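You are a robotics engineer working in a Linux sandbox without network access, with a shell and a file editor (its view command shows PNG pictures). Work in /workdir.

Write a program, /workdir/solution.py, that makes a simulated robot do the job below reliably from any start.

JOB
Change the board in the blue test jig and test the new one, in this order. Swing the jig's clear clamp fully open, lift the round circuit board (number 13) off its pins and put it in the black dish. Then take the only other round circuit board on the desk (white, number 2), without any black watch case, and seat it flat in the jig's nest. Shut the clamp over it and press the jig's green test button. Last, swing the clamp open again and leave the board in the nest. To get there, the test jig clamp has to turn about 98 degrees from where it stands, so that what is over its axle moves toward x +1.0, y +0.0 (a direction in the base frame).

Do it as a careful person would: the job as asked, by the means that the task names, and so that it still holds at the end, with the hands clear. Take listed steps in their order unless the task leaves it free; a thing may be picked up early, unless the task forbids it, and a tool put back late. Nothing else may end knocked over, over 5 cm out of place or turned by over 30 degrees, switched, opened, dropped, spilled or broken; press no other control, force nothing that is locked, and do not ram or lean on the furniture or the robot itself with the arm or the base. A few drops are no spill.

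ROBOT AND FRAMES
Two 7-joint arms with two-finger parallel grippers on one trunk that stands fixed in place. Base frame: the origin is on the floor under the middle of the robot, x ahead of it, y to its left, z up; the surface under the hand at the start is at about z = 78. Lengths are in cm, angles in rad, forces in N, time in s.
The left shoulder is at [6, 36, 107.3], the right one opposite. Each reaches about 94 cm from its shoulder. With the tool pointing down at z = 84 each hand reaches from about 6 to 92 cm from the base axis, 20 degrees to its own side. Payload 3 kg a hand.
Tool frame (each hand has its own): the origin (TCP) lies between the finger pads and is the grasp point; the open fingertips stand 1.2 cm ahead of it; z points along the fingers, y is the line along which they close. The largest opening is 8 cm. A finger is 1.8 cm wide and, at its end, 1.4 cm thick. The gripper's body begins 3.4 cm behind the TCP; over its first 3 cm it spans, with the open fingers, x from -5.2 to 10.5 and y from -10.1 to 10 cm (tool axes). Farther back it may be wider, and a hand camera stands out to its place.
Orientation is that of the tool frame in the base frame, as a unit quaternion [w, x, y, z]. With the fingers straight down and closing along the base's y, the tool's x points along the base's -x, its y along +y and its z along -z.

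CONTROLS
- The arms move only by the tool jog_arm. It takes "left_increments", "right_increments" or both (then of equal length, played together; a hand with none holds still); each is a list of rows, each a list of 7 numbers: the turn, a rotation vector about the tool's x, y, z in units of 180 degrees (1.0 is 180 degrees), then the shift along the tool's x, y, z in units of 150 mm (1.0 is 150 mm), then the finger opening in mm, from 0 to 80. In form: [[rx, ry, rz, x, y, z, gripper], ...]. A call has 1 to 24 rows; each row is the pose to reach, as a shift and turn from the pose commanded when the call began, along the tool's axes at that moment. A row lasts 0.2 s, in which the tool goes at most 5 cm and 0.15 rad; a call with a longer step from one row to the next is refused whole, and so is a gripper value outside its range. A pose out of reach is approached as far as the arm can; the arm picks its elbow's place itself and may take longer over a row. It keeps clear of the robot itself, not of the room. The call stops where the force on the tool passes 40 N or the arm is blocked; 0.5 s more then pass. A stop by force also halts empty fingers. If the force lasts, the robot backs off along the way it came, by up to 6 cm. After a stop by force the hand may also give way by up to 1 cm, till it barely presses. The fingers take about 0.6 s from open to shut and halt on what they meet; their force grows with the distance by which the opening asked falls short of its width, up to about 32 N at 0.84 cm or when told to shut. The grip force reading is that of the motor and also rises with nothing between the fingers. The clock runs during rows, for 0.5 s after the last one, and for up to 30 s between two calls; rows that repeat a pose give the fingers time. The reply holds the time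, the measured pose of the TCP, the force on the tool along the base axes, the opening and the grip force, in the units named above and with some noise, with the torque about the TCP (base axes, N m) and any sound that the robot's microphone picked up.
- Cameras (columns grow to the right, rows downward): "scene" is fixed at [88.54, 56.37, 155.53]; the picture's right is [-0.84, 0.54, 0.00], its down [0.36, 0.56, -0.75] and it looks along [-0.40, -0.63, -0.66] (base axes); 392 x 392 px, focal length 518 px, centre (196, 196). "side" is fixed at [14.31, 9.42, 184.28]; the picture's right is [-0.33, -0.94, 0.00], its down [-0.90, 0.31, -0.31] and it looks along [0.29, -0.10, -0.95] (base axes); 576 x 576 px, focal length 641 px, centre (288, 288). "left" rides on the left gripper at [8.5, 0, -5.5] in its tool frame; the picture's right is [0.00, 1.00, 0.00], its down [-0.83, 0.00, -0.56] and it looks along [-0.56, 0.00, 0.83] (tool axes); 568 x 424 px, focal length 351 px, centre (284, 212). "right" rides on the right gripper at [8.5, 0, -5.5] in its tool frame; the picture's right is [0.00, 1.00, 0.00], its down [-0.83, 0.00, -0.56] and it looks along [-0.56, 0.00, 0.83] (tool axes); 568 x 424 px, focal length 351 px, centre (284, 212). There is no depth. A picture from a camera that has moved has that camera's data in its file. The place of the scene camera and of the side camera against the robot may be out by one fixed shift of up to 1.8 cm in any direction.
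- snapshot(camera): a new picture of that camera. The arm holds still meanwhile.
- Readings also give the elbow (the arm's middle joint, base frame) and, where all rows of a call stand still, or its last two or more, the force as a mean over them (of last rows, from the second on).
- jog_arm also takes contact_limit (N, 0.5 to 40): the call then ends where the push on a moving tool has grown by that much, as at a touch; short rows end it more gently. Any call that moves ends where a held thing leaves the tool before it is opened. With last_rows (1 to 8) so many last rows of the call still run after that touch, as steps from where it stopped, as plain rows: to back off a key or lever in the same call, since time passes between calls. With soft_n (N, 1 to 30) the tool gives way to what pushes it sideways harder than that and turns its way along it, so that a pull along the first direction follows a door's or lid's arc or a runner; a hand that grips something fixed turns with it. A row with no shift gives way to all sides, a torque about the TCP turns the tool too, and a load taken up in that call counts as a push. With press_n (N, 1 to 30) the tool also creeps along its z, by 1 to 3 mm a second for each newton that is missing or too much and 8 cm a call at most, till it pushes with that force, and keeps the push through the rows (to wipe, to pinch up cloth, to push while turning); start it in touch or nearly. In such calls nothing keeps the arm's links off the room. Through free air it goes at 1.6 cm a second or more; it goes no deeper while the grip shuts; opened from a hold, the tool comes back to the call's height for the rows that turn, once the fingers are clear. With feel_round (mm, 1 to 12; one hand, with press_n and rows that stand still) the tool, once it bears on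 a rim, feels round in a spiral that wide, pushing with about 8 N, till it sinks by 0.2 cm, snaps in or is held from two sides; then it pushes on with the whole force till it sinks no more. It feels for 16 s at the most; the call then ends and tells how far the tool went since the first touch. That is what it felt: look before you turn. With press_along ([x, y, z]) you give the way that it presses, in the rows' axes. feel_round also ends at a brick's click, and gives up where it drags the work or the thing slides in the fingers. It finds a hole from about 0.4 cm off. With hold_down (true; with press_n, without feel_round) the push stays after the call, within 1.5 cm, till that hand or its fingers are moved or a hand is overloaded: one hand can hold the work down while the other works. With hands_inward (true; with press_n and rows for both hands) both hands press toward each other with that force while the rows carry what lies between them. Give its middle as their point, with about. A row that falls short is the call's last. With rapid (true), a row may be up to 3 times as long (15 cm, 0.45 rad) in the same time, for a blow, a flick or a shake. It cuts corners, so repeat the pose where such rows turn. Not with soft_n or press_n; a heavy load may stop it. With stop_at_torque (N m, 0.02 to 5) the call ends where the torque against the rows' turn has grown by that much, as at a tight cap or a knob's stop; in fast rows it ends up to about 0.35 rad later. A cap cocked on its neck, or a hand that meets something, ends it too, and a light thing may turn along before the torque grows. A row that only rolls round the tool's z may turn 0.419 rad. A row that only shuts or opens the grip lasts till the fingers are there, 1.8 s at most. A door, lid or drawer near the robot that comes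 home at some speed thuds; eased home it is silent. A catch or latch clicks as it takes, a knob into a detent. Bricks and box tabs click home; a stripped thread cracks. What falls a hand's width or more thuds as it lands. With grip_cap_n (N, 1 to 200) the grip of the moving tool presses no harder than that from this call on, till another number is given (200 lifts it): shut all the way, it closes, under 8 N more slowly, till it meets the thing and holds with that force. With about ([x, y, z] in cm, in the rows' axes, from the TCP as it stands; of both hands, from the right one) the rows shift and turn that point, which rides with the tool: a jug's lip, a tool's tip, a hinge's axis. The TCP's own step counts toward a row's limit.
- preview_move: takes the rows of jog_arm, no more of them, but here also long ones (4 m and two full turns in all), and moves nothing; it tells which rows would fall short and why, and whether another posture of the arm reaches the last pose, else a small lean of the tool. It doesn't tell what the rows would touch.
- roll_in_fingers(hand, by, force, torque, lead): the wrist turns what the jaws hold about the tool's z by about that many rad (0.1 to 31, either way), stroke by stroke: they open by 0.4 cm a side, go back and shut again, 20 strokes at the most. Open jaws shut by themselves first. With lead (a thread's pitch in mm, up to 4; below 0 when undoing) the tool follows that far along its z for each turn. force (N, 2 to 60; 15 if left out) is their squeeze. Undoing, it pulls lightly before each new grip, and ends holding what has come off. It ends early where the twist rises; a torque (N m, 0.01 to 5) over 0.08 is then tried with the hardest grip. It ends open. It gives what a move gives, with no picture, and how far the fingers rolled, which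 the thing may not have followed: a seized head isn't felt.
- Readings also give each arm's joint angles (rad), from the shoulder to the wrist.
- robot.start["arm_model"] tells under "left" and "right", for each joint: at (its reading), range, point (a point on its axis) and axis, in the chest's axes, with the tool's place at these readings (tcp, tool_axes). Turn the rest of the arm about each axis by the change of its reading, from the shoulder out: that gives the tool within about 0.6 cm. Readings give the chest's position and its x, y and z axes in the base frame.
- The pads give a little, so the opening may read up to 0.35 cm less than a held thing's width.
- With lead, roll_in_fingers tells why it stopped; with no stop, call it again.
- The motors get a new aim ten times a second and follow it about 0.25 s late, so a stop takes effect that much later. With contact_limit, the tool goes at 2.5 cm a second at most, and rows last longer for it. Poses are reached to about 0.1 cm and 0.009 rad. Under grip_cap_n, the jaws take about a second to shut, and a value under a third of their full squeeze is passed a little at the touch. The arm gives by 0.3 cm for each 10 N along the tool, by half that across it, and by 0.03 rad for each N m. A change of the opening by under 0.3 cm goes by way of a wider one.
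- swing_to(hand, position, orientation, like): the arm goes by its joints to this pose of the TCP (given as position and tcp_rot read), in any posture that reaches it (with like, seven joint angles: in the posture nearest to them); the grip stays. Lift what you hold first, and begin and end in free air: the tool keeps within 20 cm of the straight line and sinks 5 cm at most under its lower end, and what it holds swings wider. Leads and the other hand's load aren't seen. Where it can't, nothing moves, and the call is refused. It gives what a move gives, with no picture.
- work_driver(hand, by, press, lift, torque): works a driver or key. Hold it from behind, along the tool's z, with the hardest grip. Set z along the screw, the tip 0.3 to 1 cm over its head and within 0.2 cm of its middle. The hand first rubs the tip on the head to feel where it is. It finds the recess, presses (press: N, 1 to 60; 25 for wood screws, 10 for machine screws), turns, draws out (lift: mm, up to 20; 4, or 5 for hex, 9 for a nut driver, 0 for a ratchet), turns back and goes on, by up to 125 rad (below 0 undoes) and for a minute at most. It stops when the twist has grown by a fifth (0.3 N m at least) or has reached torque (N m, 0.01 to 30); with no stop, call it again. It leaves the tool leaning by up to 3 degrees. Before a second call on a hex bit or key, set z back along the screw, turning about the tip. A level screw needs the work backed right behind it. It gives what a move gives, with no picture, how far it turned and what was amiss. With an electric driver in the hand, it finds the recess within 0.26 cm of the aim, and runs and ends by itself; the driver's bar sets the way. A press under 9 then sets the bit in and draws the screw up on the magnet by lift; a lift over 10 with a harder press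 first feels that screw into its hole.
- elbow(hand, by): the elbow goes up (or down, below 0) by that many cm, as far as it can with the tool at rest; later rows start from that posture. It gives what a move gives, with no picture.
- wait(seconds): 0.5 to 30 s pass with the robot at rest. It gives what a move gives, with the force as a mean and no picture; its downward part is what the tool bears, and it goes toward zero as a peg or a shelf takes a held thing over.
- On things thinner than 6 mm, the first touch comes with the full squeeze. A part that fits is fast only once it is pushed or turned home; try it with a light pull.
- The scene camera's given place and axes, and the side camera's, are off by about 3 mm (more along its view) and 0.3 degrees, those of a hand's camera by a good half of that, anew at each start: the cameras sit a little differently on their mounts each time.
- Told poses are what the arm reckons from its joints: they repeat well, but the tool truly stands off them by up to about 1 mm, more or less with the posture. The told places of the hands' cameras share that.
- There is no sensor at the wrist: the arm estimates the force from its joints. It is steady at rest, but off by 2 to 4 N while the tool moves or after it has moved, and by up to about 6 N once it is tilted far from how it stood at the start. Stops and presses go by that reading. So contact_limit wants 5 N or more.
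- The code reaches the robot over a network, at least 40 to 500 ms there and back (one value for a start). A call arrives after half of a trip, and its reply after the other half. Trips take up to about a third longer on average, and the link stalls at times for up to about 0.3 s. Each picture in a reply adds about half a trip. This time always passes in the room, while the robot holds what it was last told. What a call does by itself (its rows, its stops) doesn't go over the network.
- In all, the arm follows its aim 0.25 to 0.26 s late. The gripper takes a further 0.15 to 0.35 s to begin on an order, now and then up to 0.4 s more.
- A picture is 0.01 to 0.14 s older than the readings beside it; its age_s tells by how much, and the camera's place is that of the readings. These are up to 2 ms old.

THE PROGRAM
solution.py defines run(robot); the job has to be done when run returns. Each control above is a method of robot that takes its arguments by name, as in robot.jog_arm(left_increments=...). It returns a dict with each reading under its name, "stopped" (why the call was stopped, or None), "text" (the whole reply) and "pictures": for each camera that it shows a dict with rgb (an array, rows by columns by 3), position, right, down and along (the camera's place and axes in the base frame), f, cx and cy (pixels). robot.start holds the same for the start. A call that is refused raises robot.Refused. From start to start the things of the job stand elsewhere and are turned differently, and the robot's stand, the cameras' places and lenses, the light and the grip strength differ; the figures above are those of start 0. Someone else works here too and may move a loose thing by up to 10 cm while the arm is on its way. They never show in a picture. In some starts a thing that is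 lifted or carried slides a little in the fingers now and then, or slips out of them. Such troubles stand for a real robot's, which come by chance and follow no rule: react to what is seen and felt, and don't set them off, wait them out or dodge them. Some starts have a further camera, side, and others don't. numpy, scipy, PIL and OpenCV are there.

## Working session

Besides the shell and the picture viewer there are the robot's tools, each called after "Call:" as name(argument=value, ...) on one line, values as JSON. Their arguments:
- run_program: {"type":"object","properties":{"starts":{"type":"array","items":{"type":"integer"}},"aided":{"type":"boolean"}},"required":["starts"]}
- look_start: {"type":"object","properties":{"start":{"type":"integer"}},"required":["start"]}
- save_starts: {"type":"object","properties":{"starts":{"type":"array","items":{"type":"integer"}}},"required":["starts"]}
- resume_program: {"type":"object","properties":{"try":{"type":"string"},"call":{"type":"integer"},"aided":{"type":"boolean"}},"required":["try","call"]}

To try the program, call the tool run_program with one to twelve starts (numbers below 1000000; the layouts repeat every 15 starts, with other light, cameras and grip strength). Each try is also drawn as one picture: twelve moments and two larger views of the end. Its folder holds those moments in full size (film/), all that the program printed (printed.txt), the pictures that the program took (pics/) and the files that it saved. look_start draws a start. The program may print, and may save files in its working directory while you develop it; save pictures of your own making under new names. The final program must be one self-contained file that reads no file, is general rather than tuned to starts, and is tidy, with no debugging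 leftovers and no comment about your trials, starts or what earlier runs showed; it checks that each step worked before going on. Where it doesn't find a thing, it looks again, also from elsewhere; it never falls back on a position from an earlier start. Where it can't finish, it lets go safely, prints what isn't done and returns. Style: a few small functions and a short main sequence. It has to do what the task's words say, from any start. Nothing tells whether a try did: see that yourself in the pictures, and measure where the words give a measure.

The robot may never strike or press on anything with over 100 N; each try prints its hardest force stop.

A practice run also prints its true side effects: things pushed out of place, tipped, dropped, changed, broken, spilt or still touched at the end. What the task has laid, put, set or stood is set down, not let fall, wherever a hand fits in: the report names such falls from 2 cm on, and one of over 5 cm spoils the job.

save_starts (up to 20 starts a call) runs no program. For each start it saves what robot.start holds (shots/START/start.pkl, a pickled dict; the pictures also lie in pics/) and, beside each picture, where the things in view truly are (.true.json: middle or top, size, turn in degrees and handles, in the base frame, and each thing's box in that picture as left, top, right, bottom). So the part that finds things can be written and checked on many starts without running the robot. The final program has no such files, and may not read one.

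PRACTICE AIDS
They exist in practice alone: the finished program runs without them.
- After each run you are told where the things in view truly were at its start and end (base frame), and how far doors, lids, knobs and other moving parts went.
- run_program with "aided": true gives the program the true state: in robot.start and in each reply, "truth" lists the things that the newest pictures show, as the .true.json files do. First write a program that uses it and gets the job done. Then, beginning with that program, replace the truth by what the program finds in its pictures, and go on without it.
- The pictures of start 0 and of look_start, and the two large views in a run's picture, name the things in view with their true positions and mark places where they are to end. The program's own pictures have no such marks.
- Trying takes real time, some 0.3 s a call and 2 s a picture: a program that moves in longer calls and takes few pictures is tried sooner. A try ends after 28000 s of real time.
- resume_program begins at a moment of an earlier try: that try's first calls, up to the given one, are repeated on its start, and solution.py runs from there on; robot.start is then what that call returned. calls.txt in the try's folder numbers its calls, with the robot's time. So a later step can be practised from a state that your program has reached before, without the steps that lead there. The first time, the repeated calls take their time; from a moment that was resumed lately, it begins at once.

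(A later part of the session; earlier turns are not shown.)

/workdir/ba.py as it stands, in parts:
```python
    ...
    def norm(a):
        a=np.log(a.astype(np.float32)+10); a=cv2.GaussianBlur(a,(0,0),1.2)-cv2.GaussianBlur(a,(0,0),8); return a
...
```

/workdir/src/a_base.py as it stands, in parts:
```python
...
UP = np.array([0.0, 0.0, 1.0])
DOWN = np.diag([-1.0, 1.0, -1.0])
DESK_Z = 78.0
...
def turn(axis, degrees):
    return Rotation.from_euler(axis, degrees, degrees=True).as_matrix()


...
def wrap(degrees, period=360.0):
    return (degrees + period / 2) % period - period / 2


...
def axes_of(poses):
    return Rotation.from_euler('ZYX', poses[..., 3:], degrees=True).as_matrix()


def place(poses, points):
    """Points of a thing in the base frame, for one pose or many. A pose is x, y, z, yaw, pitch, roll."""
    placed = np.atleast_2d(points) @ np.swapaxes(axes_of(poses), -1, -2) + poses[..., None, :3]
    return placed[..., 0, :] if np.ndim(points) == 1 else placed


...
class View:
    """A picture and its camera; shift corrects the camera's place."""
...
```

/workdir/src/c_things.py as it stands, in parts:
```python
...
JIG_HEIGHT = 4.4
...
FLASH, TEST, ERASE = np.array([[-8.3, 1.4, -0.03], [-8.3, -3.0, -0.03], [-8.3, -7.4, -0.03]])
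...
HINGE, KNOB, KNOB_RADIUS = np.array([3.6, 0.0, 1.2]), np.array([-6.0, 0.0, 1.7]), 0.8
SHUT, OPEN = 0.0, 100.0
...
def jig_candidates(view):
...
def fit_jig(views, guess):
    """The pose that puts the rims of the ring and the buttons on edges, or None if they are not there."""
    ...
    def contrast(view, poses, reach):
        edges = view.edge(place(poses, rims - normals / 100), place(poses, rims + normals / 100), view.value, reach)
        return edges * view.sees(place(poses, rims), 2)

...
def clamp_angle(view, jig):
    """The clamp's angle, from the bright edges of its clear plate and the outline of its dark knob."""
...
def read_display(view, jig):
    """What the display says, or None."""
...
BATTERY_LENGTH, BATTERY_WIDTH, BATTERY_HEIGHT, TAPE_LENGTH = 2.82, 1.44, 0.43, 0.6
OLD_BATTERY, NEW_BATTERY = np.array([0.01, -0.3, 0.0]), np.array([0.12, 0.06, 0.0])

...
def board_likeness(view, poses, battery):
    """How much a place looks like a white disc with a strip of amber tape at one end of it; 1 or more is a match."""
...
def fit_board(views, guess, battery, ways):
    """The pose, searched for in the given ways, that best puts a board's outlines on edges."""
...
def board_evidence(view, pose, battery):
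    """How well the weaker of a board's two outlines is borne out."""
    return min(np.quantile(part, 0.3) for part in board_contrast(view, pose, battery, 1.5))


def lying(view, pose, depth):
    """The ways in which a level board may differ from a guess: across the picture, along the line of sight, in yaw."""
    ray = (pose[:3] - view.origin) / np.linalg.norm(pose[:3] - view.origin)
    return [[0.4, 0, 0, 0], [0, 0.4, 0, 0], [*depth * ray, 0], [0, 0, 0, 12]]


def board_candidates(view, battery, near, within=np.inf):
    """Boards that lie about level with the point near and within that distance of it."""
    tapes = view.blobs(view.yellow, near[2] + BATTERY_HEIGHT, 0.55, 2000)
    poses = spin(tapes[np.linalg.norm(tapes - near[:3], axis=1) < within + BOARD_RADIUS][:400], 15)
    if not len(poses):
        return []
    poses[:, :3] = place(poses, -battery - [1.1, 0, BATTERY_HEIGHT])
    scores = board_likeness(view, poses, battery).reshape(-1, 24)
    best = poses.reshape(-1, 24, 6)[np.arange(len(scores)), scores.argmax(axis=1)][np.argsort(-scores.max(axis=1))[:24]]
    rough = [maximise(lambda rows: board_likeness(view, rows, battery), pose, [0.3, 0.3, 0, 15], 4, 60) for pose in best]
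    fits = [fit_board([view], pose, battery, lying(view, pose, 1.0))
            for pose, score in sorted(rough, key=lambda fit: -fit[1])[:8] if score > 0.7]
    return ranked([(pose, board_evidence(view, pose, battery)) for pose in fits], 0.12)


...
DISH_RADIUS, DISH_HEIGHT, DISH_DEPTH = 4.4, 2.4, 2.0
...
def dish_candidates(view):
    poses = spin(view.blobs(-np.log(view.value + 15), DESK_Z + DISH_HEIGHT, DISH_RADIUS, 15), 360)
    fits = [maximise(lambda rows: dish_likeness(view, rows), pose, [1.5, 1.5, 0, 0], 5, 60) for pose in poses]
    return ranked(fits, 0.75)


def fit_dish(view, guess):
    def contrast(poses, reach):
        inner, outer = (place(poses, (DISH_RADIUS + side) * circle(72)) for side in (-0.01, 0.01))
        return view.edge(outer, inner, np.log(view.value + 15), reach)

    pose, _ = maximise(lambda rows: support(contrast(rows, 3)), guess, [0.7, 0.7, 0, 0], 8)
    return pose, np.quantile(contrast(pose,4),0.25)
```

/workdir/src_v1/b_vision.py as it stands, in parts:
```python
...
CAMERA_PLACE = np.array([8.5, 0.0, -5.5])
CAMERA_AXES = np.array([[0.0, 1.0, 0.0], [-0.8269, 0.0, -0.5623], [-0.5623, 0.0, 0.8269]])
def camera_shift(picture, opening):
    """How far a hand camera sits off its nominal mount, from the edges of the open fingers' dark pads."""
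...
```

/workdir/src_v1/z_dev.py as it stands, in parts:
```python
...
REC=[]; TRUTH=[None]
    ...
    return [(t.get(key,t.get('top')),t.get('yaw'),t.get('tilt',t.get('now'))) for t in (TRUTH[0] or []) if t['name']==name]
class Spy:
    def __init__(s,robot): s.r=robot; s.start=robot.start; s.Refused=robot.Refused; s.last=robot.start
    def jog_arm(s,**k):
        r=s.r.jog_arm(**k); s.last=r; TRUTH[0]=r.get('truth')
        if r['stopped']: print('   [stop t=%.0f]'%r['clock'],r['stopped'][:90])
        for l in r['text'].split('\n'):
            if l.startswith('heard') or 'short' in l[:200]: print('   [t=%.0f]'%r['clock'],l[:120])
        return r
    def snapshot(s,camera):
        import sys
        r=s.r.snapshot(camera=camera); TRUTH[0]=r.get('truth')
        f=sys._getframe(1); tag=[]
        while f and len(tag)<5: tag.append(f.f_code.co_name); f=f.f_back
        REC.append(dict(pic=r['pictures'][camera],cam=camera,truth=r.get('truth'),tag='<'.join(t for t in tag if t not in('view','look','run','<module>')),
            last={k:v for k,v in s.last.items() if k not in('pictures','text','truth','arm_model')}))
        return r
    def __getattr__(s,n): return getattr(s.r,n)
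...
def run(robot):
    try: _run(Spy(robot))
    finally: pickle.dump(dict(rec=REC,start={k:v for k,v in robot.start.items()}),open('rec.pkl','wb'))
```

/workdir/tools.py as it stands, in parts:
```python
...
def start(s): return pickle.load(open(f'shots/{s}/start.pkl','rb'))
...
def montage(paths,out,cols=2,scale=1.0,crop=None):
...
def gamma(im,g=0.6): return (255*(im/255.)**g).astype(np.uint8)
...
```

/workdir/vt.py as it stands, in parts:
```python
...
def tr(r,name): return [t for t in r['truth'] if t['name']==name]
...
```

View /workdir/pics/m.png

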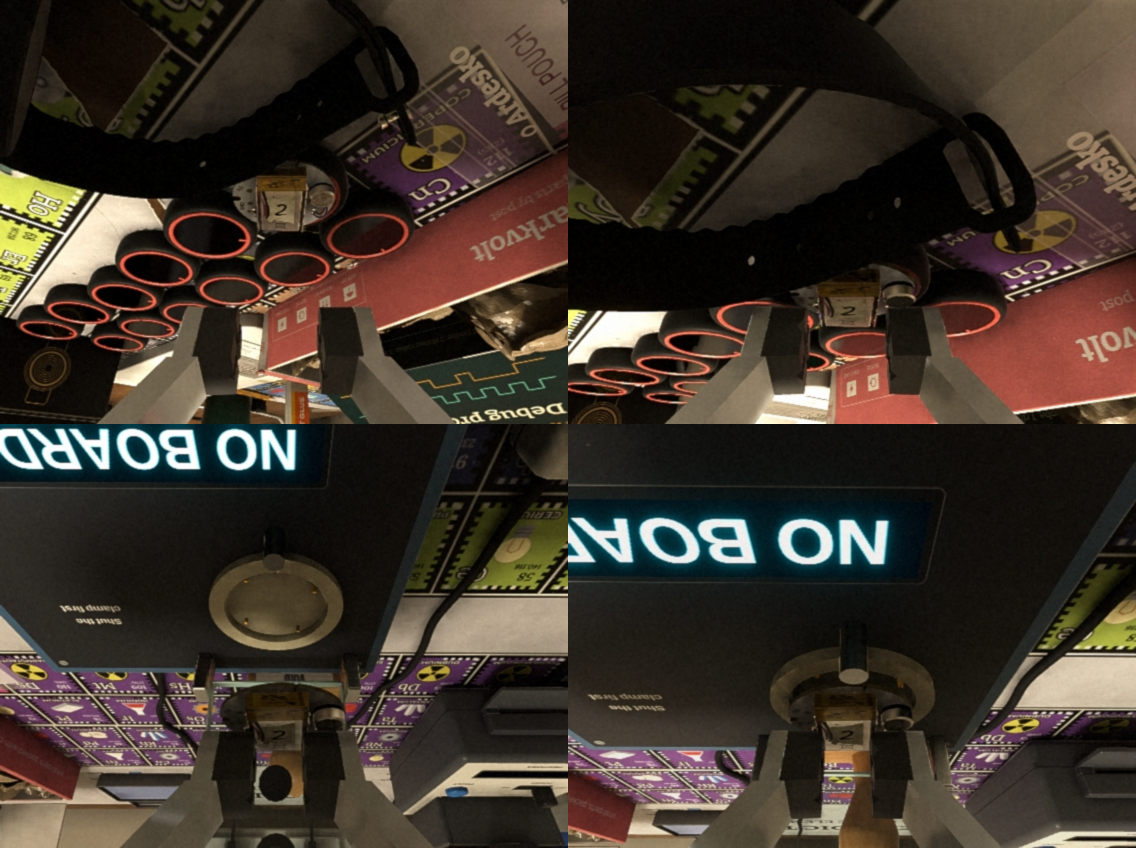

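```bash
cd /workdir && cat > src/d_hand.py <<'EOF'


# ---------------------------------------------------------------- the hands

TRAVEL_Z = DESK_Z + 17.0


class Unfinished(Exception):
    """The job cannot go on."""


def leaning(yaw, lean):
    """Tool axes with the fingers down and the wrist leaning back from the heading yaw, toward the camera."""
    return turn('z', yaw) @ turn('y', -lean) @ DOWN


class Hand:
    def __init__(self, robot, name):
        self.robot, self.name = robot, name
        self.read(robot.start)
        self.gap = min(self.opening, 8.0)
        self.shift = camera_shift(robot.start['pictures'][name], self.opening)
        self.taken_from = None

    def read(self, reply):
        w, x, y, z = reply[self.name + '_tcp_rot']
        self.position = np.array(reply[self.name + '_position'], float)
        self.axes = Rotation.from_quat([x, y, z, w]).as_matrix()
        self.opening = reply[self.name + '_finger_gap']

    def follow(self, poses, **options):
        """Goes through the poses, one row each; tells whether nothing stopped the hand."""
        for first in range(0, len(poses), 24):
            rows = [[*Rotation.from_matrix(self.axes.T @ axes).as_rotvec() / np.pi,
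                     *(position - self.position) @ self.axes / 15, 10 * self.gap]
                    for position, axes in poses[first:first + 24]]
            reply = self.robot.jog_arm(**{self.name + '_increments': np.array(rows).tolist()}, **options)
            self.read(reply)
            if reply['stopped']:
                return False
        return True

    def move(self, position, axes=None, step=3.5, rest=2, **options):
        """Goes in a straight line and rests there; tells whether the hand got there."""
        swing = Rotation.from_matrix(np.eye(3) if axes is None else self.axes.T @ axes).as_rotvec()
        count = int(max(np.linalg.norm(position - self.position) / step, np.linalg.norm(swing) / 0.12)) + 1
        poses = [(self.position + share * (position - self.position), self.axes @ Rotation.from_rotvec(share * swing).as_matrix())
                 for share in np.minimum(np.arange(1, count + rest + 1) / count, 1)]
        return self.follow(poses, **options) and np.linalg.norm(position - self.position) < 0.7

    def rise(self, height):
        return self.move(self.position + height * UP, step=1.0)

    def settle(self, position, axes, within=0.03):
        """Moves, and corrects what the arm falls short by."""
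        for _ in range(4):
            if not self.move(position, axes, step=1.5):
                return False
            if np.linalg.norm(position - self.position) < within:
                break
        return True

    def travel(self, position, axes, height=TRAVEL_Z):
        """Goes up, across at this height at least, and down."""
        way = [(position, axes)]
        if np.linalg.norm((position - self.position)[:2]) > 8 or np.trace(self.axes.T @ axes) < 2.5:
            if position[2] < height - 0.5:
                way.insert(0, (np.append(position[:2], height), axes))
            if self.position[2] < height - 0.5:
                way.insert(0, (np.append(self.position[:2], height), None))
        return all(self.move(*pose) for pose in way)

    def grip(self, gap, **options):
        """Sets the fingers and waits till they stand still."""
        self.gap = gap
        for _ in range(4):
            before = self.opening
            self.move(self.position, rest=3, **options)
            if abs(self.opening - gap) < 0.08 or abs(self.opening - before) < 0.03:
                break

    def holds(self, width):
        return abs(self.opening - width) < 0.25

    def let_go(self):
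        """Opens the fingers just enough, and lifts them clear."""
        self.grip(min(self.opening + 0.45, 8.0))
        self.taken_from = None
        self.rise(4.0)

    def view(self):
        return View(self.robot.snapshot(camera=self.name)['pictures'][self.name], self.shift)

    def look(self, target, distance, yaw=0.0, elevation=None):
        """A picture of the target, taken along the heading yaw: steeply near the trunk, less so far from it."""
        axes = leaning(yaw, 56 - (elevation or np.interp(np.hypot(*target[:2]), [30, 80], [80, 60])))
        self.travel(target[:3] - axes @ (CAMERA_PLACE + distance * CAMERA_AXES[2]), axes)
        return self.view()

    def park(self):
        aside = np.array([48.0, 36.0 if self.name == 'left' else -36.0, DESK_Z + 28])
        if np.linalg.norm(self.position - aside) > 2:
            self.travel(aside, DOWN)
EOF
cat > src/e_find.py <<'EOF'


# ---------------------------------------------------------------- finding things

SURVEY = [np.array([x, y, DESK_Z + 2]) for x in (72.0, 42.0) for y in (-32.0, 0.0, 32.0)]


class Bench:
    """Both hands, and the search for things."""

    def __init__(self, robot):
        self.robot = robot
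        self.hands = [Hand(robot, 'left'), Hand(robot, 'right')]
        self.cameras = [name for name in ('side', 'scene') if name in robot.start['pictures']]
        self.seen = {}

    def hand_for(self, point):
        """The hand that carries something, else the one on the point's side; the other one makes way."""
        hand, other = sorted(self.hands, key=lambda hand: (hand.taken_from is None, (hand.name == 'left') != (point[1] > 0)))
        other.park()
        return hand

    def leads(self, name, candidates):
        """Places to look at: where the thing was last, and what the fixed cameras and a survey of the desk suggest."""
        if name in self.seen:
            yield self.seen[name]
        for _ in range(2):
            for hand in self.hands:
                if hand.taken_from is None:
                    hand.park()
            for camera in self.cameras:
                yield from candidates(View(self.robot.snapshot(camera=camera)['pictures'][camera]))[:3]
            for spot in SURVEY:
                yield from candidates(self.hand_for(spot).look(spot, 32))[:2]

    def find(self, name, candidates, examine):
        """The thing's pose, the hand that looks at it and that hand's picture."""
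        for lead in self.leads(name, candidates):
            hand = self.hand_for(lead)
            pose, view = examine(hand, lead)
            if pose is not None:
                self.seen[name] = pose
                return pose, hand, view
        raise Unfinished(f'the {name} is nowhere to be seen')

    def jig(self):
        def examine(hand, lead):
            for _ in range(3):
                view = hand.look(place(lead, [-0.5, -1.5, 0]), 22, lead[3], 61)
                found = jig_candidates(view)
                if not found:
                    break
                if np.linalg.norm(found[0][:3] - lead[:3]) < 1.5 and abs(wrap(found[0][3] - lead[3])) < 6:
                    return fit_jig([view], found[0]), view
                lead = found[0]
            return None, None

        return self.find('jig', jig_candidates, examine)

    def dish(self):
        def examine(hand, lead):
            view = hand.look(lead, 26)
            fits = [fit_dish(view, guess) for guess in dish_candidates(view)]
            return next((pose for pose in fits if pose is not None), None), view

        return self.find('dish', dish_candidates, examine)

    def board(self, name):
        def candidates(view):
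            return [pose for level in BOARD_LEVELS for pose in board_candidates(view, BATTERIES[name], level * UP)]

        def examine(hand, lead):
            view = hand.look(lead, 22)
            found = [pose for level in BOARD_LEVELS
                     for pose in board_candidates(view, BATTERIES[name], np.append(lead[:2], level), 12)
                     if board_name(view, pose) == name]
            return max(found, key=lambda pose: board_evidence(view, pose, BATTERIES[name]), default=None), view

        return self.find(name, candidates, examine)
EOF
cat > src/f_job.py <<'EOF'


# ---------------------------------------------------------------- the job

TRIES = 8
LEAN = 18.0
FINGER_EDGE = np.array([0.9, 0.0, 1.2])
STEEP, LOW = 12.0, 3.5
# Ways to hold a board by its battery: the hand's heading from the board's, the place of the fingers' lowest edge from
# the battery's middle, the width held, and a handicap in degrees.
GRIPS = [(180, [-0.32, 0, 0.14], BATTERY_WIDTH, 0), (0, [-1.1, 0, 0.14], BATTERY_WIDTH, 40),
         (-90, [0, 0.62, 0.14], BATTERY_LENGTH, 40), (90, [0, -0.62, 0.14], BATTERY_LENGTH, 40)]


def attempts(what):
    yield from range(TRIES)
    raise Unfinished(f'{TRIES} tries to {what} failed')


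def swing_clamp(bench, goal):
    """Swings the clamp by its knob till it is seen to stand at the goal, SHUT or OPEN."""
    def on_knob(angle):
        axes = leaning(jig[3], 15 - 0.25 * angle)
        return place(jig, HINGE + turn('y', angle) @ KNOB) - 0.35 * axes[:, 2], axes

    for _ in attempts('swing the clamp'):
        jig, hand, view = bench.jig()
        angle = clamp_angle(view, jig)
        angle = SHUT if angle < 3 else OPEN if angle > 94 else angle
        LOG('clamp', jig, angle, read_display(view, jig))
        if angle == goal:
            return
        position, axes = on_knob(angle)
        hand.gap = 3.5
        if hand.travel(position + 4 * UP, axes) and hand.settle(position, axes, 0.1):
            hand.grip(0, grip_cap_n=4)
            if hand.holds(2 * KNOB_RADIUS):
                end = goal + 1.5 * np.sign(goal - angle)
                hand.follow([on_knob(step) for step in [*np.linspace(angle, end, 23)[1:], end, end]])
            hand.grip(3.0)
        hand.rise(5.0)


def pick_board(hand, board, battery, facing):
    """Takes a board by its battery. Gives the board's pose as the fingers shut and the width held, or None."""
    def grasp():
        axes = leaning(board[3] + side, LEAN)
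        return place(board, battery + edge) - axes @ FINGER_EDGE, axes

    side, edge, width, _ = min(GRIPS, key=lambda grip: abs(wrap(board[3] + grip[0] - facing)) + grip[3])
    hand.gap = width + 0.9
    views = []
    for height in (STEEP, LOW):
        position, axes = grasp()
        if not hand.travel(position + height * UP, axes):
            return None
        views.append(hand.view())
        board = fit_board(views, board, battery, lying(views[0], board, 0.7))
        LOG('pick', height, board, board_likeness(views[-1], board, battery), board_evidence(views[-1], board, battery))
        if board_likeness(views[-1], board, battery) < 0.6:
            return None
    position, axes = grasp()
    if hand.settle(position + 0.8 * UP, axes):
        hand.move(position, axes, step=0.2, contact_limit=7)
        hand.grip(0, grip_cap_n=15)
    LOG('grip', hand.opening, hand.position - position)
    if not hand.holds(width):
        hand.grip(width + 0.9)
        hand.rise(4.0)
        return None
    hand.taken_from = hand.position, hand.axes
    return Load(hand, board, width)


class Load:
    """A board in a hand."""

    def __init__(self, hand, pose, width):
        self.hand, self.width = hand, width
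        self.keep(pose)

    def keep(self, pose):
        self.offset = (pose[:3] - self.hand.position) @ self.hand.axes
        self.axes = self.hand.axes.T @ axes_of(pose)

    def pose(self):
        angles = Rotation.from_matrix(self.hand.axes @ self.axes).as_euler('ZYX', degrees=True)
        return np.append(self.hand.position + self.hand.axes @ self.offset, angles)

    def level_at(self, target, yaw):
        """The tool's pose that holds the board level at the target, with the hand on the heading yaw."""
        forward = leaning(yaw, LEAN) @ self.axes[:, 0]
        axes = turn('z', np.degrees(np.arctan2(forward[1], forward[0]))) @ self.axes.T
        return target - axes @ self.offset, axes

    def held(self):
        """Tells whether the board is still in the fingers; if not, notes that the hand is empty."""
        self.hand.move(self.hand.position)
        if not self.hand.holds(self.width):
            self.hand.taken_from = None
        return self.hand.taken_from is not None

    def carry(self, target, yaw):
        """Carries the board, no higher than it must go to clear the jig; tells whether it got there."""
        position, axes = self.level_at(target, yaw)
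        return self.hand.travel(position, axes, CARRY_Z) or False


CARRY_Z = DESK_Z + JIG_HEIGHT + 5.2


def lay_in_dish(bench, load):
    hand = load.hand
    dish = bench.seen['dish']
    for _ in attempts('reach the dish'):
        arrived = load.carry(dish[:3] + 5.5 * UP, 0.0)
        if not load.held():
            return
        view = hand.view()
        fits = [fit_dish(view, guess) for guess in dish_candidates(view)]
        there = [pose for pose in fits if pose is not None]
        LOG('dish', arrived, dish, there)
        if not there:
            dish = bench.dish()[0]
            continue
        moved = np.linalg.norm(there[0][:3] - dish[:3]) > 1.5
        dish = bench.seen['dish'] = there[0]
        if not moved:
            break
    if hand.move(*load.level_at(dish[:3] + 1.0 * UP, 0.0)):
        hand.move(*load.level_at(dish[:3] - 0.85 * UP, 0.0), step=0.2, contact_limit=6)
        LOG('laid', load.pose())
        hand.let_go()


def move_old_board(bench):
    bench.dish()
    bench.seen['old board'] = bench.seen['jig']
    for _ in attempts('put the old board in the dish'):
        board, hand, view = bench.board('old board')
        dish = bench.seen['dish']
        LOG('old', board, dish)
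        if np.linalg.norm(board[:2] - dish[:2]) < DISH_RADIUS - 1:
            return
        load = pick_board(hand, board, BATTERIES['old board'], bench.seen['jig'][3])
        if load and hand.rise(LOW) and load.held():
            lay_in_dish(bench, load)
            bench.seen['old board'] = load.pose()
        elif load:
            load.held()


def lay_in_nest(bench, load):
    hand, jig = load.hand, bench.seen['jig']
    views = []
    for height in (STEEP, LOW):
        if not load.carry(jig[:3] + height * UP, jig[3]):
            return
        views.append(hand.view())
    jig = fit_jig(views, jig)
    LOG('nest', jig)
    if jig is None:
        return
    for height in (1.5, 0.6):
        if not hand.settle(*load.level_at(jig[:3] + height * UP, jig[3])):
            return
    hand.view()
    hand.move(*load.level_at(jig[:3] + 0.05 * UP, jig[3]), step=0.15, contact_limit=8)
    LOG('seated', load.pose() - jig)
    hand.let_go()


def seat_new_board(bench):
    for _ in attempts('seat the new board'):
        board, hand, view = bench.board('new board')
        LOG('new', board)
        load = pick_board(hand, board, BATTERIES['new board'], bench.seen['jig'][3])
        if not load:
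            continue
        if hand.rise(LOW):
            hand.view()
            lay_in_nest(bench, load)
        load.held()
        bench.seen['new board'] = load.pose()
        jig, hand, view = bench.jig()
        LOG('check', read_display(view, jig), jig, board_candidates(view, BATTERIES['new board'], jig, 3))
        if read_display(view, jig) == 'LID OPEN':
            return


def press_test(bench):
    for attempt in attempts('press the test button'):
        jig, hand, view = bench.jig()
        LOG('test', read_display(view, jig))
        if read_display(view, jig) in ('TEST 2', 'PASS', 'FAIL'):
            bench.robot.wait(seconds=5)
            return
        position, axes = place(jig, TEST) + FINGER_EDGE[2] * UP, leaning(jig[3], 0)
        hand.gap = 0
        if hand.travel(position + 4 * UP, axes) and hand.settle(position + 0.5 * UP, axes, 0.1):
            hand.move(position - min(0.22 + 0.08 * attempt, 0.5) * UP, step=0.12, rest=1, contact_limit=15)
        hand.rise(3.0)


def run(robot):
    bench = Bench(robot)
    try:
        swing_clamp(bench, OPEN)
        move_old_board(bench)
        seat_new_board(bench)
        swing_clamp(bench, SHUT)
        press_test(bench)
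        swing_clamp(bench, OPEN)
    except (Unfinished, robot.Refused) as trouble:
        print('Not done:', trouble)
    for hand in bench.hands:
        hand.park()
EOF
git mv 2>/dev/null; rm src/e_job.py
python3 - <<'EOF'
p='/workdir/src/c_things.py'; s=open(p).read()
s=s.replace("OLD_BATTERY, NEW_BATTERY = np.array([0.01, -0.3, 0.0]), np.array([0.12, 0.06, 0.0])","""BATTERIES = {'old board': np.array([0.01, -0.3, 0.0]), 'new board': np.array([0.12, 0.06, 0.0])}
BOARD_LEVELS = DESK_Z + 0.9, DESK_Z + JIG_HEIGHT""")
s=s.replace('''def board_candidates''','''def board_name(view, pose):
    """Which board this is, from where its battery sits on the disc."""
    def evidence(name):
        return board_evidence(view, fit_board([view], pose, BATTERIES[name], lying(view, pose, 0.5)), BATTERIES[name])

    return max(BATTERIES, key=evidence)


def board_candidates''')
s=s.replace("    return pose, np.quantile(contrast(pose,4),0.25)","    return pose if np.quantile(contrast(pose, 4), 0.25) > 0.1 else None")
open(p,'w').write(s)
p='/workdir/src/z_dev.py'; s=open(p).read()
s=s.replace("class Spy:","""def LOG(*a):
    f=lambda x: ('%.2f'%x if isinstance(x,(float,np.floating)) else np.array2string(x[:4],precision=2,suppress_small=True).replace('  ',' ') if isinstance(x,np.ndarray) else '['+' '.join(map(f,x))+']' if isinstance(x,list) else str(x))
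    LOGS.append('#%d t=%.0f '%(len(REC),CLOCK[0])+' '.join(map(f,a)))
LOGS=[]; CLOCK=[0]
class Spy:""")
s=s.replace("s.last=r; TRUTH","s.last=r; CLOCK[0]=r['clock']; TRUTH")
s=s.replace("print('   [stop t=%.0f]'%r['clock'],r['stopped'][:90])","LOG('  STOP',r['stopped'][:90])").replace("print('   [t=%.0f]'%r['clock'],l[:120])","LOG('  ',l[:120])")
s=s.replace("    finally: pickle","    finally: open('log.txt','w').write('\\n'.join(LOGS)+'\\n'); pickle")
open(p,'w').write(s)
EOF
sed -i 's/OLD_BATTERY, NEW_BATTERY//' vt.py; echo "OLD_BATTERY,NEW_BATTERY=BATTERIES.values()" >> vt.py; ./b.sh
```

```text
802 solution.py
```

Call:
run_program(starts=[1,4,9], aided=true)

```text
start 1: the program ran to its end; ended at 231 s after 138 calls; force stops 0; side effects: board is still touched; picture: runs/015_start1/film.png
truly, at the start (base frame, cm): test jig clamp middle [66.7, 21.5, 83.7], turned to 0.0 degrees (shut 0.0, open 100.0); circuit board middle [66.7, 21.5, 82.5], turned -90.0 degrees; parts dish middle [43.0, 21.2, 79.2], turned 41.0 degrees; circuit board middle [74.6, -10.7, 79.5], turned -90.0 degrees; test jig nest top [66.7, 21.5, 82.0], turned -90.0 degrees; test jig test button middle [58.4, 18.5, 82.1], slid to -0.0 (shut 0.0, open 0.2); charger power switch middle [53.7, 49.9, 81.7], slid to 0.0 (shut 0.0, open 1.2); charger middle [56.5, 41.5, 79.7], turned -90.0 degrees; test jig flash button middle [58.4, 22.9, 82.1], slid to -0.0 (shut 0.0, open 0.2); test jig power switch middle [54.5, 17.9, 82.7], slid to 1.2 (shut 0.0, open 1.2); build list middle [56.0, -20.7, 78.0], its own corners [[51.8, -9.5, 78.0], [48.9, -30.3, 78.0], [60.3, -31.9, 78.0], [63.2, -11.1, 78.0]], 100% lying open; test jig erase button middle [58.4, 14.1, 82.1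], slid to -0.0 (shut 0.0, open 0.2); test jig middle [61.5, 18.5, 80.9], turned -90.0 degrees; wristwatch middle [67.1, -10.2, 80.2], turned -90.0 degrees; twin-tip probe middle [68.0, 44.9, 78.6], turned -90.0 degrees; first part of the stud strap middle [68.2, -6.6, 79.6], turned to -0.3 degrees (shut -40.0, open 40.0)
truly, at the end (base frame, cm): test jig clamp middle [71.1, 21.5, 87.1], turned to 100.0 degrees (shut 0.0, open 100.0); circuit board middle [43.1, 21.2, 78.8], turned -90.0 degrees; parts dish middle [43.0, 21.2, 79.2], turned 41.0 degrees; circuit board middle [41.4, 21.3, 92.2], turned -46.0 degrees; test jig nest top [66.7, 21.5, 82.0], turned -90.0 degrees; test jig test button middle [58.4, 18.5, 82.1], slid to -0.0 (shut 0.0, open 0.2); test jig power switch middle [54.5, 17.9, 82.7], slid to 1.2 (shut 0.0, open 1.2); test jig flash button middle [58.4, 22.9, 82.1], slid to -0.0 (shut 0.0, open 0.2); test jig erase button middle [58.4, 14.1, 82.1], slid to -0.0 (shut 0.0, open 0.2); test jig middle [61.5, 18.5, 80.9], turned -90.0 degrees; charger middle [56.5, 41.5, 79.7], turned -90.0 degrees; charger power switch middle [53.7, 49.9, 81.7], slid to 0.0 (shut 0.0, open 1.2); twin-tip probe middle [68.0, 44.9, 78.6], turned -90.0 degrees; rubber stamp middle [78.5, 22.5, 81.9], turned -90.0 degrees; probe lead middle [73.4, 48.5, 78.7]; first part of the stud strap middle [68.2, -6.6, 79.6], turned to -0.3 degrees (shut -40.0, open 40.0)
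truly, parts that move: test jig clamp turns from 0 (shut) to 100 (open) degrees: 0 at the start, 0 to 100 on the way, 100 at the end; test jig test button slides from 0 (shut) to 2 (open) mm: -0 at the start, -0 to -0 on the way, -0 at the end; charger power switch slides from 0 (shut) to 12 (open) mm: 0 at the start, 0 to 0 on the way, 0 at the end; test jig flash button slides from 0 (shut) to 2 (open) mm: -0 at the start, -0 to -0 on the way, -0 at the end; test jig power switch slides from 0 (shut) to 12 (open) mm: 12 at the start, 12 to 12 on the way, 12 at the end; test jig erase button slides from 0 (shut) to 2 (open) mm: -0 at the start, -0 to -0 on the way, -0 at the end; first part of the stud strap turns from -40 (shut) to 40 (open) degrees: -0.3 at the start, -0.3 to -0.3 on the way, -0.3 at the end; middle gift box lid turns from 0 (shut) to 150 (open) degrees: -0 at the start, -0 to -0 on the way, -0 at the end
Not done: the new board is nowhere to be seen

start 4: the program ran to its end; ended at 287 s after 136 calls; force stops 0; side effects: board is still touched; picture: runs/015_start4/film.png
truly, at the start (base frame, cm): test jig clamp middle [66.7, 16.5, 83.7], turned to 0.0 degrees (shut 0.0, open 100.0); circuit board middle [66.7, 16.5, 82.5], turned -90.0 degrees; parts dish middle [26.1, -13.3, 79.2], turned -78.0 degrees; circuit board middle [74.6, -15.7, 79.5], turned -90.0 degrees; test jig nest top [66.7, 16.5, 82.0], turned -90.0 degrees; test jig test button middle [58.4, 13.5, 82.1], slid to -0.0 (shut 0.0, open 0.2); lamp head middle [87.3, -31.2, 115.4], turned to -0.0 degrees (shut 0.0, open 80.0); charger power switch middle [53.7, 44.9, 81.7], slid to 0.0 (shut 0.0, open 1.2); wristwatch middle [67.1, -15.2, 80.2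], turned -90.0 degrees; first part of the stud strap middle [68.2, -11.6, 79.6], turned to -0.3 degrees (shut -40.0, open 40.0); charger middle [56.5, 36.5, 79.7], turned -90.0 degrees; second part of the stud strap middle [70.2, -10.5, 79.1], turned to -0.1 degrees (shut -40.0, open 40.0); first part of the holed strap middle [69.4, -17.7, 79.6], turned to 0.3 degrees (shut -40.0, open 40.0); third part of the stud strap middle [72.5, -10.5, 78.9], turned to 0.1 degrees (shut -40.0, open 40.0); last part of the holed strap middle [73.1, -12.0, 79.0], turned to -0.0 degrees (shut -40.0, open 40.0); second part of the holed strap middle [71.4, -16.7, 79.2], turned to 0.4 degrees (shut -40.0, open 40.0)
truly, at the end (base frame, cm): test jig clamp middle [71.1, 16.5, 87.1], turned to 99.9 degrees (shut 0.0, open 100.0); circuit board middle [26.0, -13.3, 78.8], turned -90.0 degrees; parts dish middle [26.1, -13.3, 79.2], turned -78.0 degrees; circuit board middle [46.7, -35.9, 104.3], turned -41.0 degrees; test jig nest top [66.8, 16.5, 82.0], turned -90.0 degrees; test jig test button middle [58.5, 13.5, 82.1], slid to -0.0 (shut 0.0, open 0.2); charger middle [56.5, 36.5, 79.7], turned -90.0 degrees; top gift box lid middle [73.2, -44.5, 94.5], turned to -0.0 degrees (shut 0.0, open 150.0); top gift box middle [73.5, -44.6, 91.8], turned -96.0 degrees; build list middle [56.0, -25.7, 78.0], its own corners [[51.8, -14.5, 78.0], [48.9, -35.3, 78.0], [60.3, -36.9, 78.0], [63.2, -16.1, 78.0]], 100% lying open; test jig flash button middle [58.5, 17.9, 82.1], slid to -0.0 (shut 0.0, open 0.2); middle gift box lid middle [73.6, -44.1, 89.0], turned to -0.0 degrees (shut 0.0, open 150.0); test jig power switch middle [54.5, 13.0, 82.7], slid to 1.2 (shut 0.0, open 1.2);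 middle gift box middle [73.9, -44.1, 86.3], turned -94.0 degrees; bottom gift box lid middle [73.1, -43.9, 83.4], turned to -0.0 degrees (shut 0.0, open 150.0); antistatic brush middle [56.9, -57.5, 78.6], turned 0.0 degrees
truly, parts that move: test jig clamp turns from 0 (shut) to 100 (open) degrees: 0 at the start, 0 to 100 on the way, 99.9 at the end; test jig test button slides from 0 (shut) to 2 (open) mm: -0 at the start, -0 to -0 on the way, -0 at the end; lamp head turns from 0 (shut) to 80 (open) degrees: -0 at the start, -0 to -0 on the way, -0 at the end; charger power switch slides from 0 (shut) to 12 (open) mm: 0 at the start, 0 to 0 on the way, 0 at the end; first part of the stud strap turns from -40 (shut) to 40 (open) degrees: -0.3 at the start, -0.3 to -0.3 on the way, -0.3 at the end; second part of the stud strap turns from -40 (shut) to 40 (open) degrees: -0.1 at the start, -0.1 to -0.1 on the way, -0.1 at the end; first part of the holed strap turns from -40 (shut) to 40 (open) degrees: 0.3 at the start, 0.3 to 0.3 on the way, 0.3 at the end; third part of the stud strap turns from -40 (shut) to 40 (open) degrees: 0.1 at the start, 0.1 to 0.1 on the way, 0.1 at the end
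Not done: the new board is nowhere to be seen

start 9: the program ran to its end; ended at 296 s after 150 calls; force stops 0; side effects: none; picture: runs/015_start9/film.png
truly, at the start (base frame, cm): test jig clamp middle [71.7, 16.5, 83.7], turned to 0.0 degrees (shut 0.0, open 100.0); circuit board middle [71.7, 16.5, 82.5], turned -90.0 degrees; parts dish middle [34.0, 7.3, 79.2], turned -147.0 degrees; circuit board middle [79.6, -15.7, 79.5], turned -90.0 degrees; test jig nest top [71.7, 16.5, 82.0], turned -90.0 degrees; test jig test button middle [63.4, 13.5, 82.1], slid to -0.0 (shut 0.0, open 0.2); build list middle [61.0, -25.7, 78.0], its own corners [[56.8, -14.5, 78.0], [53.9, -35.3, 78.0], [65.3, -36.9, 78.0], [68.2, -16.1, 78.0]], 100% lying open; test jig power switch middle [59.5, 12.9, 82.7], slid to 1.2 (shut 0.0, open 1.2); test jig flash button middle [63.4, 17.9, 82.1], slid to -0.0 (shut 0.0, open 0.2); wristwatch middle [72.1, -15.2, 80.2], turned -90.0 degrees; charger middle [61.5, 36.5, 79.7], turned -90.0 degrees; charger power switch middle [58.7, 44.9, 81.7], slid to 0.0 (shut 0.0, open 1.2); first part of the stud strap middle [73.2, -11.6, 79.6], turned to -0.3 degrees (shut -40.0, open 40.0); first part of the holed strap middle [74.4, -17.7, 79.6], turned to 0.3 degrees (shut -40.0, open 40.0); test jig erase button middle [63.4, 9.1, 82.1], slid to -0.0 (shut 0.0, open 0.2); second part of the stud strap middle [75.2, -10.5, 79.1], turned to -0.1 degrees (shut -40.0, open 40.0)
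truly, at the end (base frame, cm): test jig clamp middle [76.1, 16.5, 87.1], turned to 100.0 degrees (shut 0.0, open 100.0); circuit board middle [33.9, 7.3, 78.8], turned -90.0 degrees; parts dish middle [34.0, 7.3, 79.2], turned -147.0 degrees; circuit board middle [76.8, -4.4, 78.4], turned -73.0 degrees; test jig nest top [71.7, 16.5, 82.0], turned -90.0 degrees; test jig test button middle [63.4, 13.5, 82.1], slid to -0.0 (shut 0.0, open 0.2); charger power switch middle [58.7, 44.9, 81.7], slid to 0.0 (shut 0.0, open 1.2); charger middle [61.5, 36.5, 79.7], turned -90.0 degrees; build list middle [61.0, -25.7, 78.0], its own corners [[56.8, -14.5, 78.0], [53.9, -35.3, 78.0], [65.3, -36.9, 78.0], [68.2, -16.1, 78.0]], 100% lying open; top gift box lid middle [78.2, -44.5, 94.5], turned to -0.0 degrees (shut 0.0, open 150.0); test jig flash button middle [63.4, 17.9, 82.1], slid to -0.0 (shut 0.0, open 0.2); test jig power switch middle [59.5, 12.9, 82.7], slid to 1.2 (shut 0.0, open 1.2); top gift box middle [78.5, -44.6, 91.8], turned -96.0 degrees; twin-tip probe middle [73.0, 39.9, 78.6], turned -90.0 degrees; antistatic brush middle [61.9, -57.5, 78.6], turned 0.0 degrees; middle gift box middle [78.9, -44.1, 86.3], turned -94.0 degrees
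truly, parts that move: test jig clamp turns from 0 (shut) to 100 (open) degrees: 0 at the start, 0 to 100 on the way, 100 at the end; test jig test button slides from 0 (shut) to 2 (open) mm: -0 at the start, -0 to -0 on the way, -0 at the end; test jig power switch slides from 0 (shut) to 12 (open) mm: 12 at the start, 12 to 12 on the way, 12 at the end; test jig flash button slides from 0 (shut) to 2 (open) mm: -0 at the start, -0 to -0 on the way, -0 at the end; charger power switch slides from 0 (shut) to 12 (open) mm: 0 at the start, 0 to 0 on the way, 0 at the end; first part of the stud strap turns from -40 (shut) to 40 (open) degrees: -0.3 at the start, -0.3 to -0.3 on the way, -0.3 at the end; first part of the holed strap turns from -40 (shut) to 40 (open) degrees: 0.3 at the start, 0.3 to 0.4 on the way, 0.4 at the end; test jig erase button slides from 0 (shut) to 2 (open) mm: -0 at the start, -0 to -0 on the way, -0 at the end
Not done: the new board is nowhere to be seen
```

```bash
cd /workdir && for s in 1 4 9; do echo == $s; cat runs/015_start$s/log.txt; done
```

```text
== 1
#2 t=8 clamp [66.68 21.53 82.45 0.06] 0.00 READY
#3 t=28 clamp [66.72 21.53 82.45 -0.12] 100.00 LID OPEN
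#7 t=37 old [66.75 21.55 82.42 88.9 ] [ 42.95  21.23  80.4 -180. ]
#8 t=40 pick 12.00 [66.73 21.53 82.5 88.18] 1.25 0.33
#9 t=42 pick 3.50 [66.73 21.51 82.52 90.93] 0.86 0.16
#9 t=54 grip 2.82 [-0.03 0.02 0.02]
#10 t=60 dish True [ 42.95  21.23  80.4 -180. ] []
#12 t=67 dish True [ 42.9  21.22  80.4 -180. ] []
#14 t=74 dish True [ 42.89  21.24  80.4 -180. ] []
#16 t=80 dish True [ 42.96  21.27  80.4 -180. ] [[ 42.96  21.19  80.4 -180. ]]
#16 t=85 laid [42.94 21.13 79.53 89.74]
#17 t=91 old [42.91 21.24 79.4 90.57] [ 42.96  21.19  80.4 -180. ]
#19 t=101 new [ 74.38 -10.67 79.9 133.53]
#20 t=108 pick 12.00 [ 74.67 -10.62 79.57 132.39] 1.45 0.42
#21 t=110 pick 3.50 [ 74.71 -10.69 79.4 131.67] 1.04 0.21
#21 t=121 grip 1.39 [-0.09 -0.04 -0. ]
#24 t=130 nest None
#24 t=132    right hand out of reach, approached as far as the arm can: row 3 (row 3: the arm is stretched; short by 1.1 cm and 0.052
#25 t=132 check NO BOARD [66.86 21.46 82.25 -0.05] []
#25 t=134    right hand out of reach, approached as far as the arm can: row 1 (row 1: the arm is stretched; short by 3.1 cm and 0.087
#30 t=154    right hand out of reach, approached as far as the arm can: row 5 (row 5: the arm is stretched; short by 1.6 cm and 0.0 r
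#35 t=176    right hand out of reach, approached as far as the arm can: row 1 (row 1: the arm would meet the other arm; short by 1.9 
#36 t=178    right hand out of reach, approached as far as the arm can: row 1 (row 1: the arm would meet the other arm; short by 2.8 
#37 t=180    right hand out of reach, approached as far as the arm can: row 1 (row 1: the arm would meet the other arm; short by 2.7 
#42 t=198    right hand out of reach, approached as far as the arm can: row 5 (row 5: the arm is stretched; short by 1.7 cm and 0.0 r
#47 t=223    right hand out of reach, approached as far as the arm can: row 8 (row 8: the arm would meet the other arm; short by 2.0 
#49 t=229    right hand out of reach, approached as far as the arm can: row 1 (row 1: the arm would meet the other arm; short by 0.6 
#50 t=231    right hand out of reach, approached as far as the arm can: row 1 (row 1: the arm would meet the other arm; short by 2.0 
== 4
#2 t=9 clamp [66.74 16.51 82.45 0. ] 0.00 READY
#3 t=31 clamp [66.81 16.5 82.45 -0.38] 50.00 LID OPEN
#4 t=45 clamp [66.8 16.49 82.43 -0.38] 100.00 LID OPEN
#7 t=59 old [66.87 16.51 82.4 89.51] [ 26.11 -13.21  80.4 -180. ]
#8 t=63 pick 12.00 [66.84 16.53 82.54 90.42] 1.31 0.27
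#9 t=66 pick 3.50 [66.85 16.54 82.51 89.88] 0.90 0.09
#9 t=78 grip 2.81 [ 0.01 -0.01 0.03]
#10 t=88 dish True [ 26.11 -13.21  80.4 -180. ] [[ 26.12 -13.32  80.4 -180. ] [ 88.76  -1.41  80.4 -180. ]]
#10 t=93 laid [ 26.16 -13.31 79.53 90.24]
#11 t=106 old [ 25.9 -13.25 79.61 89.02] [ 26.12 -13.32  80.4 -180. ]
#13 t=118 new [ 74.36 -15.61 79.84 133.35]
#14 t=126 pick 12.00 [ 74.59 -15.53 79.57 133.7 ] 1.41 0.46
#15 t=128 pick 3.50 [ 74.65 -15.58 79.43 134.68] 1.32 0.23
#15 t=142 grip 1.39 [ 0.03 -0.04 -0.09]
#18 t=151 nest None
#19 t=155 check NO BOARD [66.8 16.55 82.32 -0.35] []
#19 t=157    right hand out of reach, approached as far as the arm can: row 2 (row 2: the arm is stretched; short by 1.9 cm and 0.035
#28 t=194    right hand out of reach, approached as far as the arm can: row 5 (row 5: the arm is stretched; short by 1.8 cm and 0.0 r
#33 t=222    right hand out of reach, approached as far as the arm can: row 12 (row 12: the arm would meet the other arm; short by 3.
#40 t=252    right hand out of reach, approached as far as the arm can: row 5 (row 5: the arm is stretched; short by 1.7 cm and 0.0 r
#45 t=280    right hand out of reach, approached as far as the arm can: row 12 (row 12: the arm would meet the other arm; short by 3.
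== 9
#2 t=8 clamp [71.77 16.59 82.32 -0.1 ] 0.00 READY
#3 t=30 clamp [71.78 16.6 82.31 0.02] 100.00 LID OPEN
#6 t=41 old [71.81 16.6 82.38 88.66] [ 34.06  7.37  80.4 -180. ]
#7 t=45 pick 12.00 [71.76 16.6 82.45 88.16] 1.27 0.31
#8 t=47 pick 3.50 [71.79 16.6 82.35 87.7 ] 0.78 0.15
#8 t=59 grip 2.83 [-0.01 0.03 -0.02]
#9 t=67 dish True [ 34.06  7.37  80.4 -180. ] [[ 33.98  7.37  80.4 -180. ] [ 94.62  2.16  80.4 -180. ]]
#9 t=72 laid [33.96 7.36 79.52 89.62]
#10 t=79 old [33.79 7.38 80.16 91.36] [ 33.98  7.37  80.4 -180. ]
#12 t=89 new [ 79.42 -15.69 79.74 131.58]
#13 t=95 pick 12.00 [ 79.57 -15.62 79.52 133.59] 1.16 0.42
#14 t=97 pick 3.50 [ 79.63 -15.66 79.4 132.64] 1.28 0.11
#14 t=109 grip 1.39 [ 0.01 -0.01 0.01]
#15 t=115   STOP stopped in row 9 (right hand): the held thing left the tool; the commanded pose is now the
#15 t=115    heard: thud
#16 t=125 check NO BOARD [71.79 16.59 82.34 -0.05] []
```

```bash
cd /workdir && cat >> vt.py <<'EOF'
def rgb(r,g=0.7): return gamma(np.clip(r['v'].rgb,0,255),g)
EOF
cat > t12.py <<'EOF'
from vt import *
A=load('015_start1'); B=load('015_start4'); C=load('015_start9')
for i,r in enumerate(C[14:30]): print(i+14,r['cam'],r['tag'],[ (t['centre'],t.get('yaw'),t.get('tilt')) for t in tr(r,'circuit board')])
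montage([rgb(A[9]),rgb(B[2]),rgb(A[22]),rgb(C[14]),rgb(C[16]),rgb(C[20])],'pics/m.png',3,0.9)
EOF
python3 t12.py
```

```text
14 right seat_new_board [([33.9, 7.3, 78.8], -90.0, 0), ([79.6, -15.6, 82.9], -89.0, 0)]
15 left examine<find<jig [([33.9, 7.3, 78.8], -90.0, 0), ([76.8, -4.4, 78.4], -73.0, 1)]
16 left examine<find<board [([33.9, 7.3, 78.8], -90.0, 0), ([76.8, -4.4, 78.4], -73.0, 1)]
17 side leads<find<board<seat_new_board [([33.9, 7.3, 78.8], -90.0, 0), ([76.8, -4.4, 78.4], -73.0, 1)]
18 left examine<find<board [([33.9, 7.3, 78.8], -90.0, 0), ([76.8, -4.4, 78.4], -73.0, 1)]
19 left examine<find<board [([33.9, 7.3, 78.8], -90.0, 0), ([76.8, -4.4, 78.4], -73.0, 1)]
20 scene leads<find<board<seat_new_board [([33.9, 7.3, 78.8], -90.0, 0), ([76.8, -4.4, 78.4], -73.0, 1)]
21 left examine<find<board [([33.9, 7.3, 78.8], -90.0, 0), ([76.8, -4.4, 78.4], -73.0, 1)]
22 left examine<find<board [([33.9, 7.3, 78.8], -90.0, 0), ([76.8, -4.4, 78.4], -73.0, 1)]
23 right leads<find<board [([33.9, 7.3, 78.8], -90.0, 0), ([76.8, -4.4, 78.4], -73.0, 1)]
24 right leads<find<board [([33.9, 7.3, 78.8], -90.0, 0), ([76.8, -4.4, 78.4], -73.0, 1)]
25 left leads<find<board [([33.9, 7.3, 78.8], -90.0, 0), ([76.8, -4.4, 78.4], -73.0, 1)]
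26 right leads<find<board [([33.9, 7.3, 78.8], -90.0, 0), ([76.8, -4.4, 78.4], -73.0, 1)]
27 right leads<find<board [([33.9, 7.3, 78.8], -90.0, 0), ([76.8, -4.4, 78.4], -73.0, 1)]
28 left examine<find<board [([33.9, 7.3, 78.8], -90.0, 0), ([76.8, -4.4, 78.4], -73.0, 1)]
29 left examine<find<board [([33.9, 7.3, 78.8], -90.0, 0), ([76.8, -4.4, 78.4], -73.0, 1)]
```

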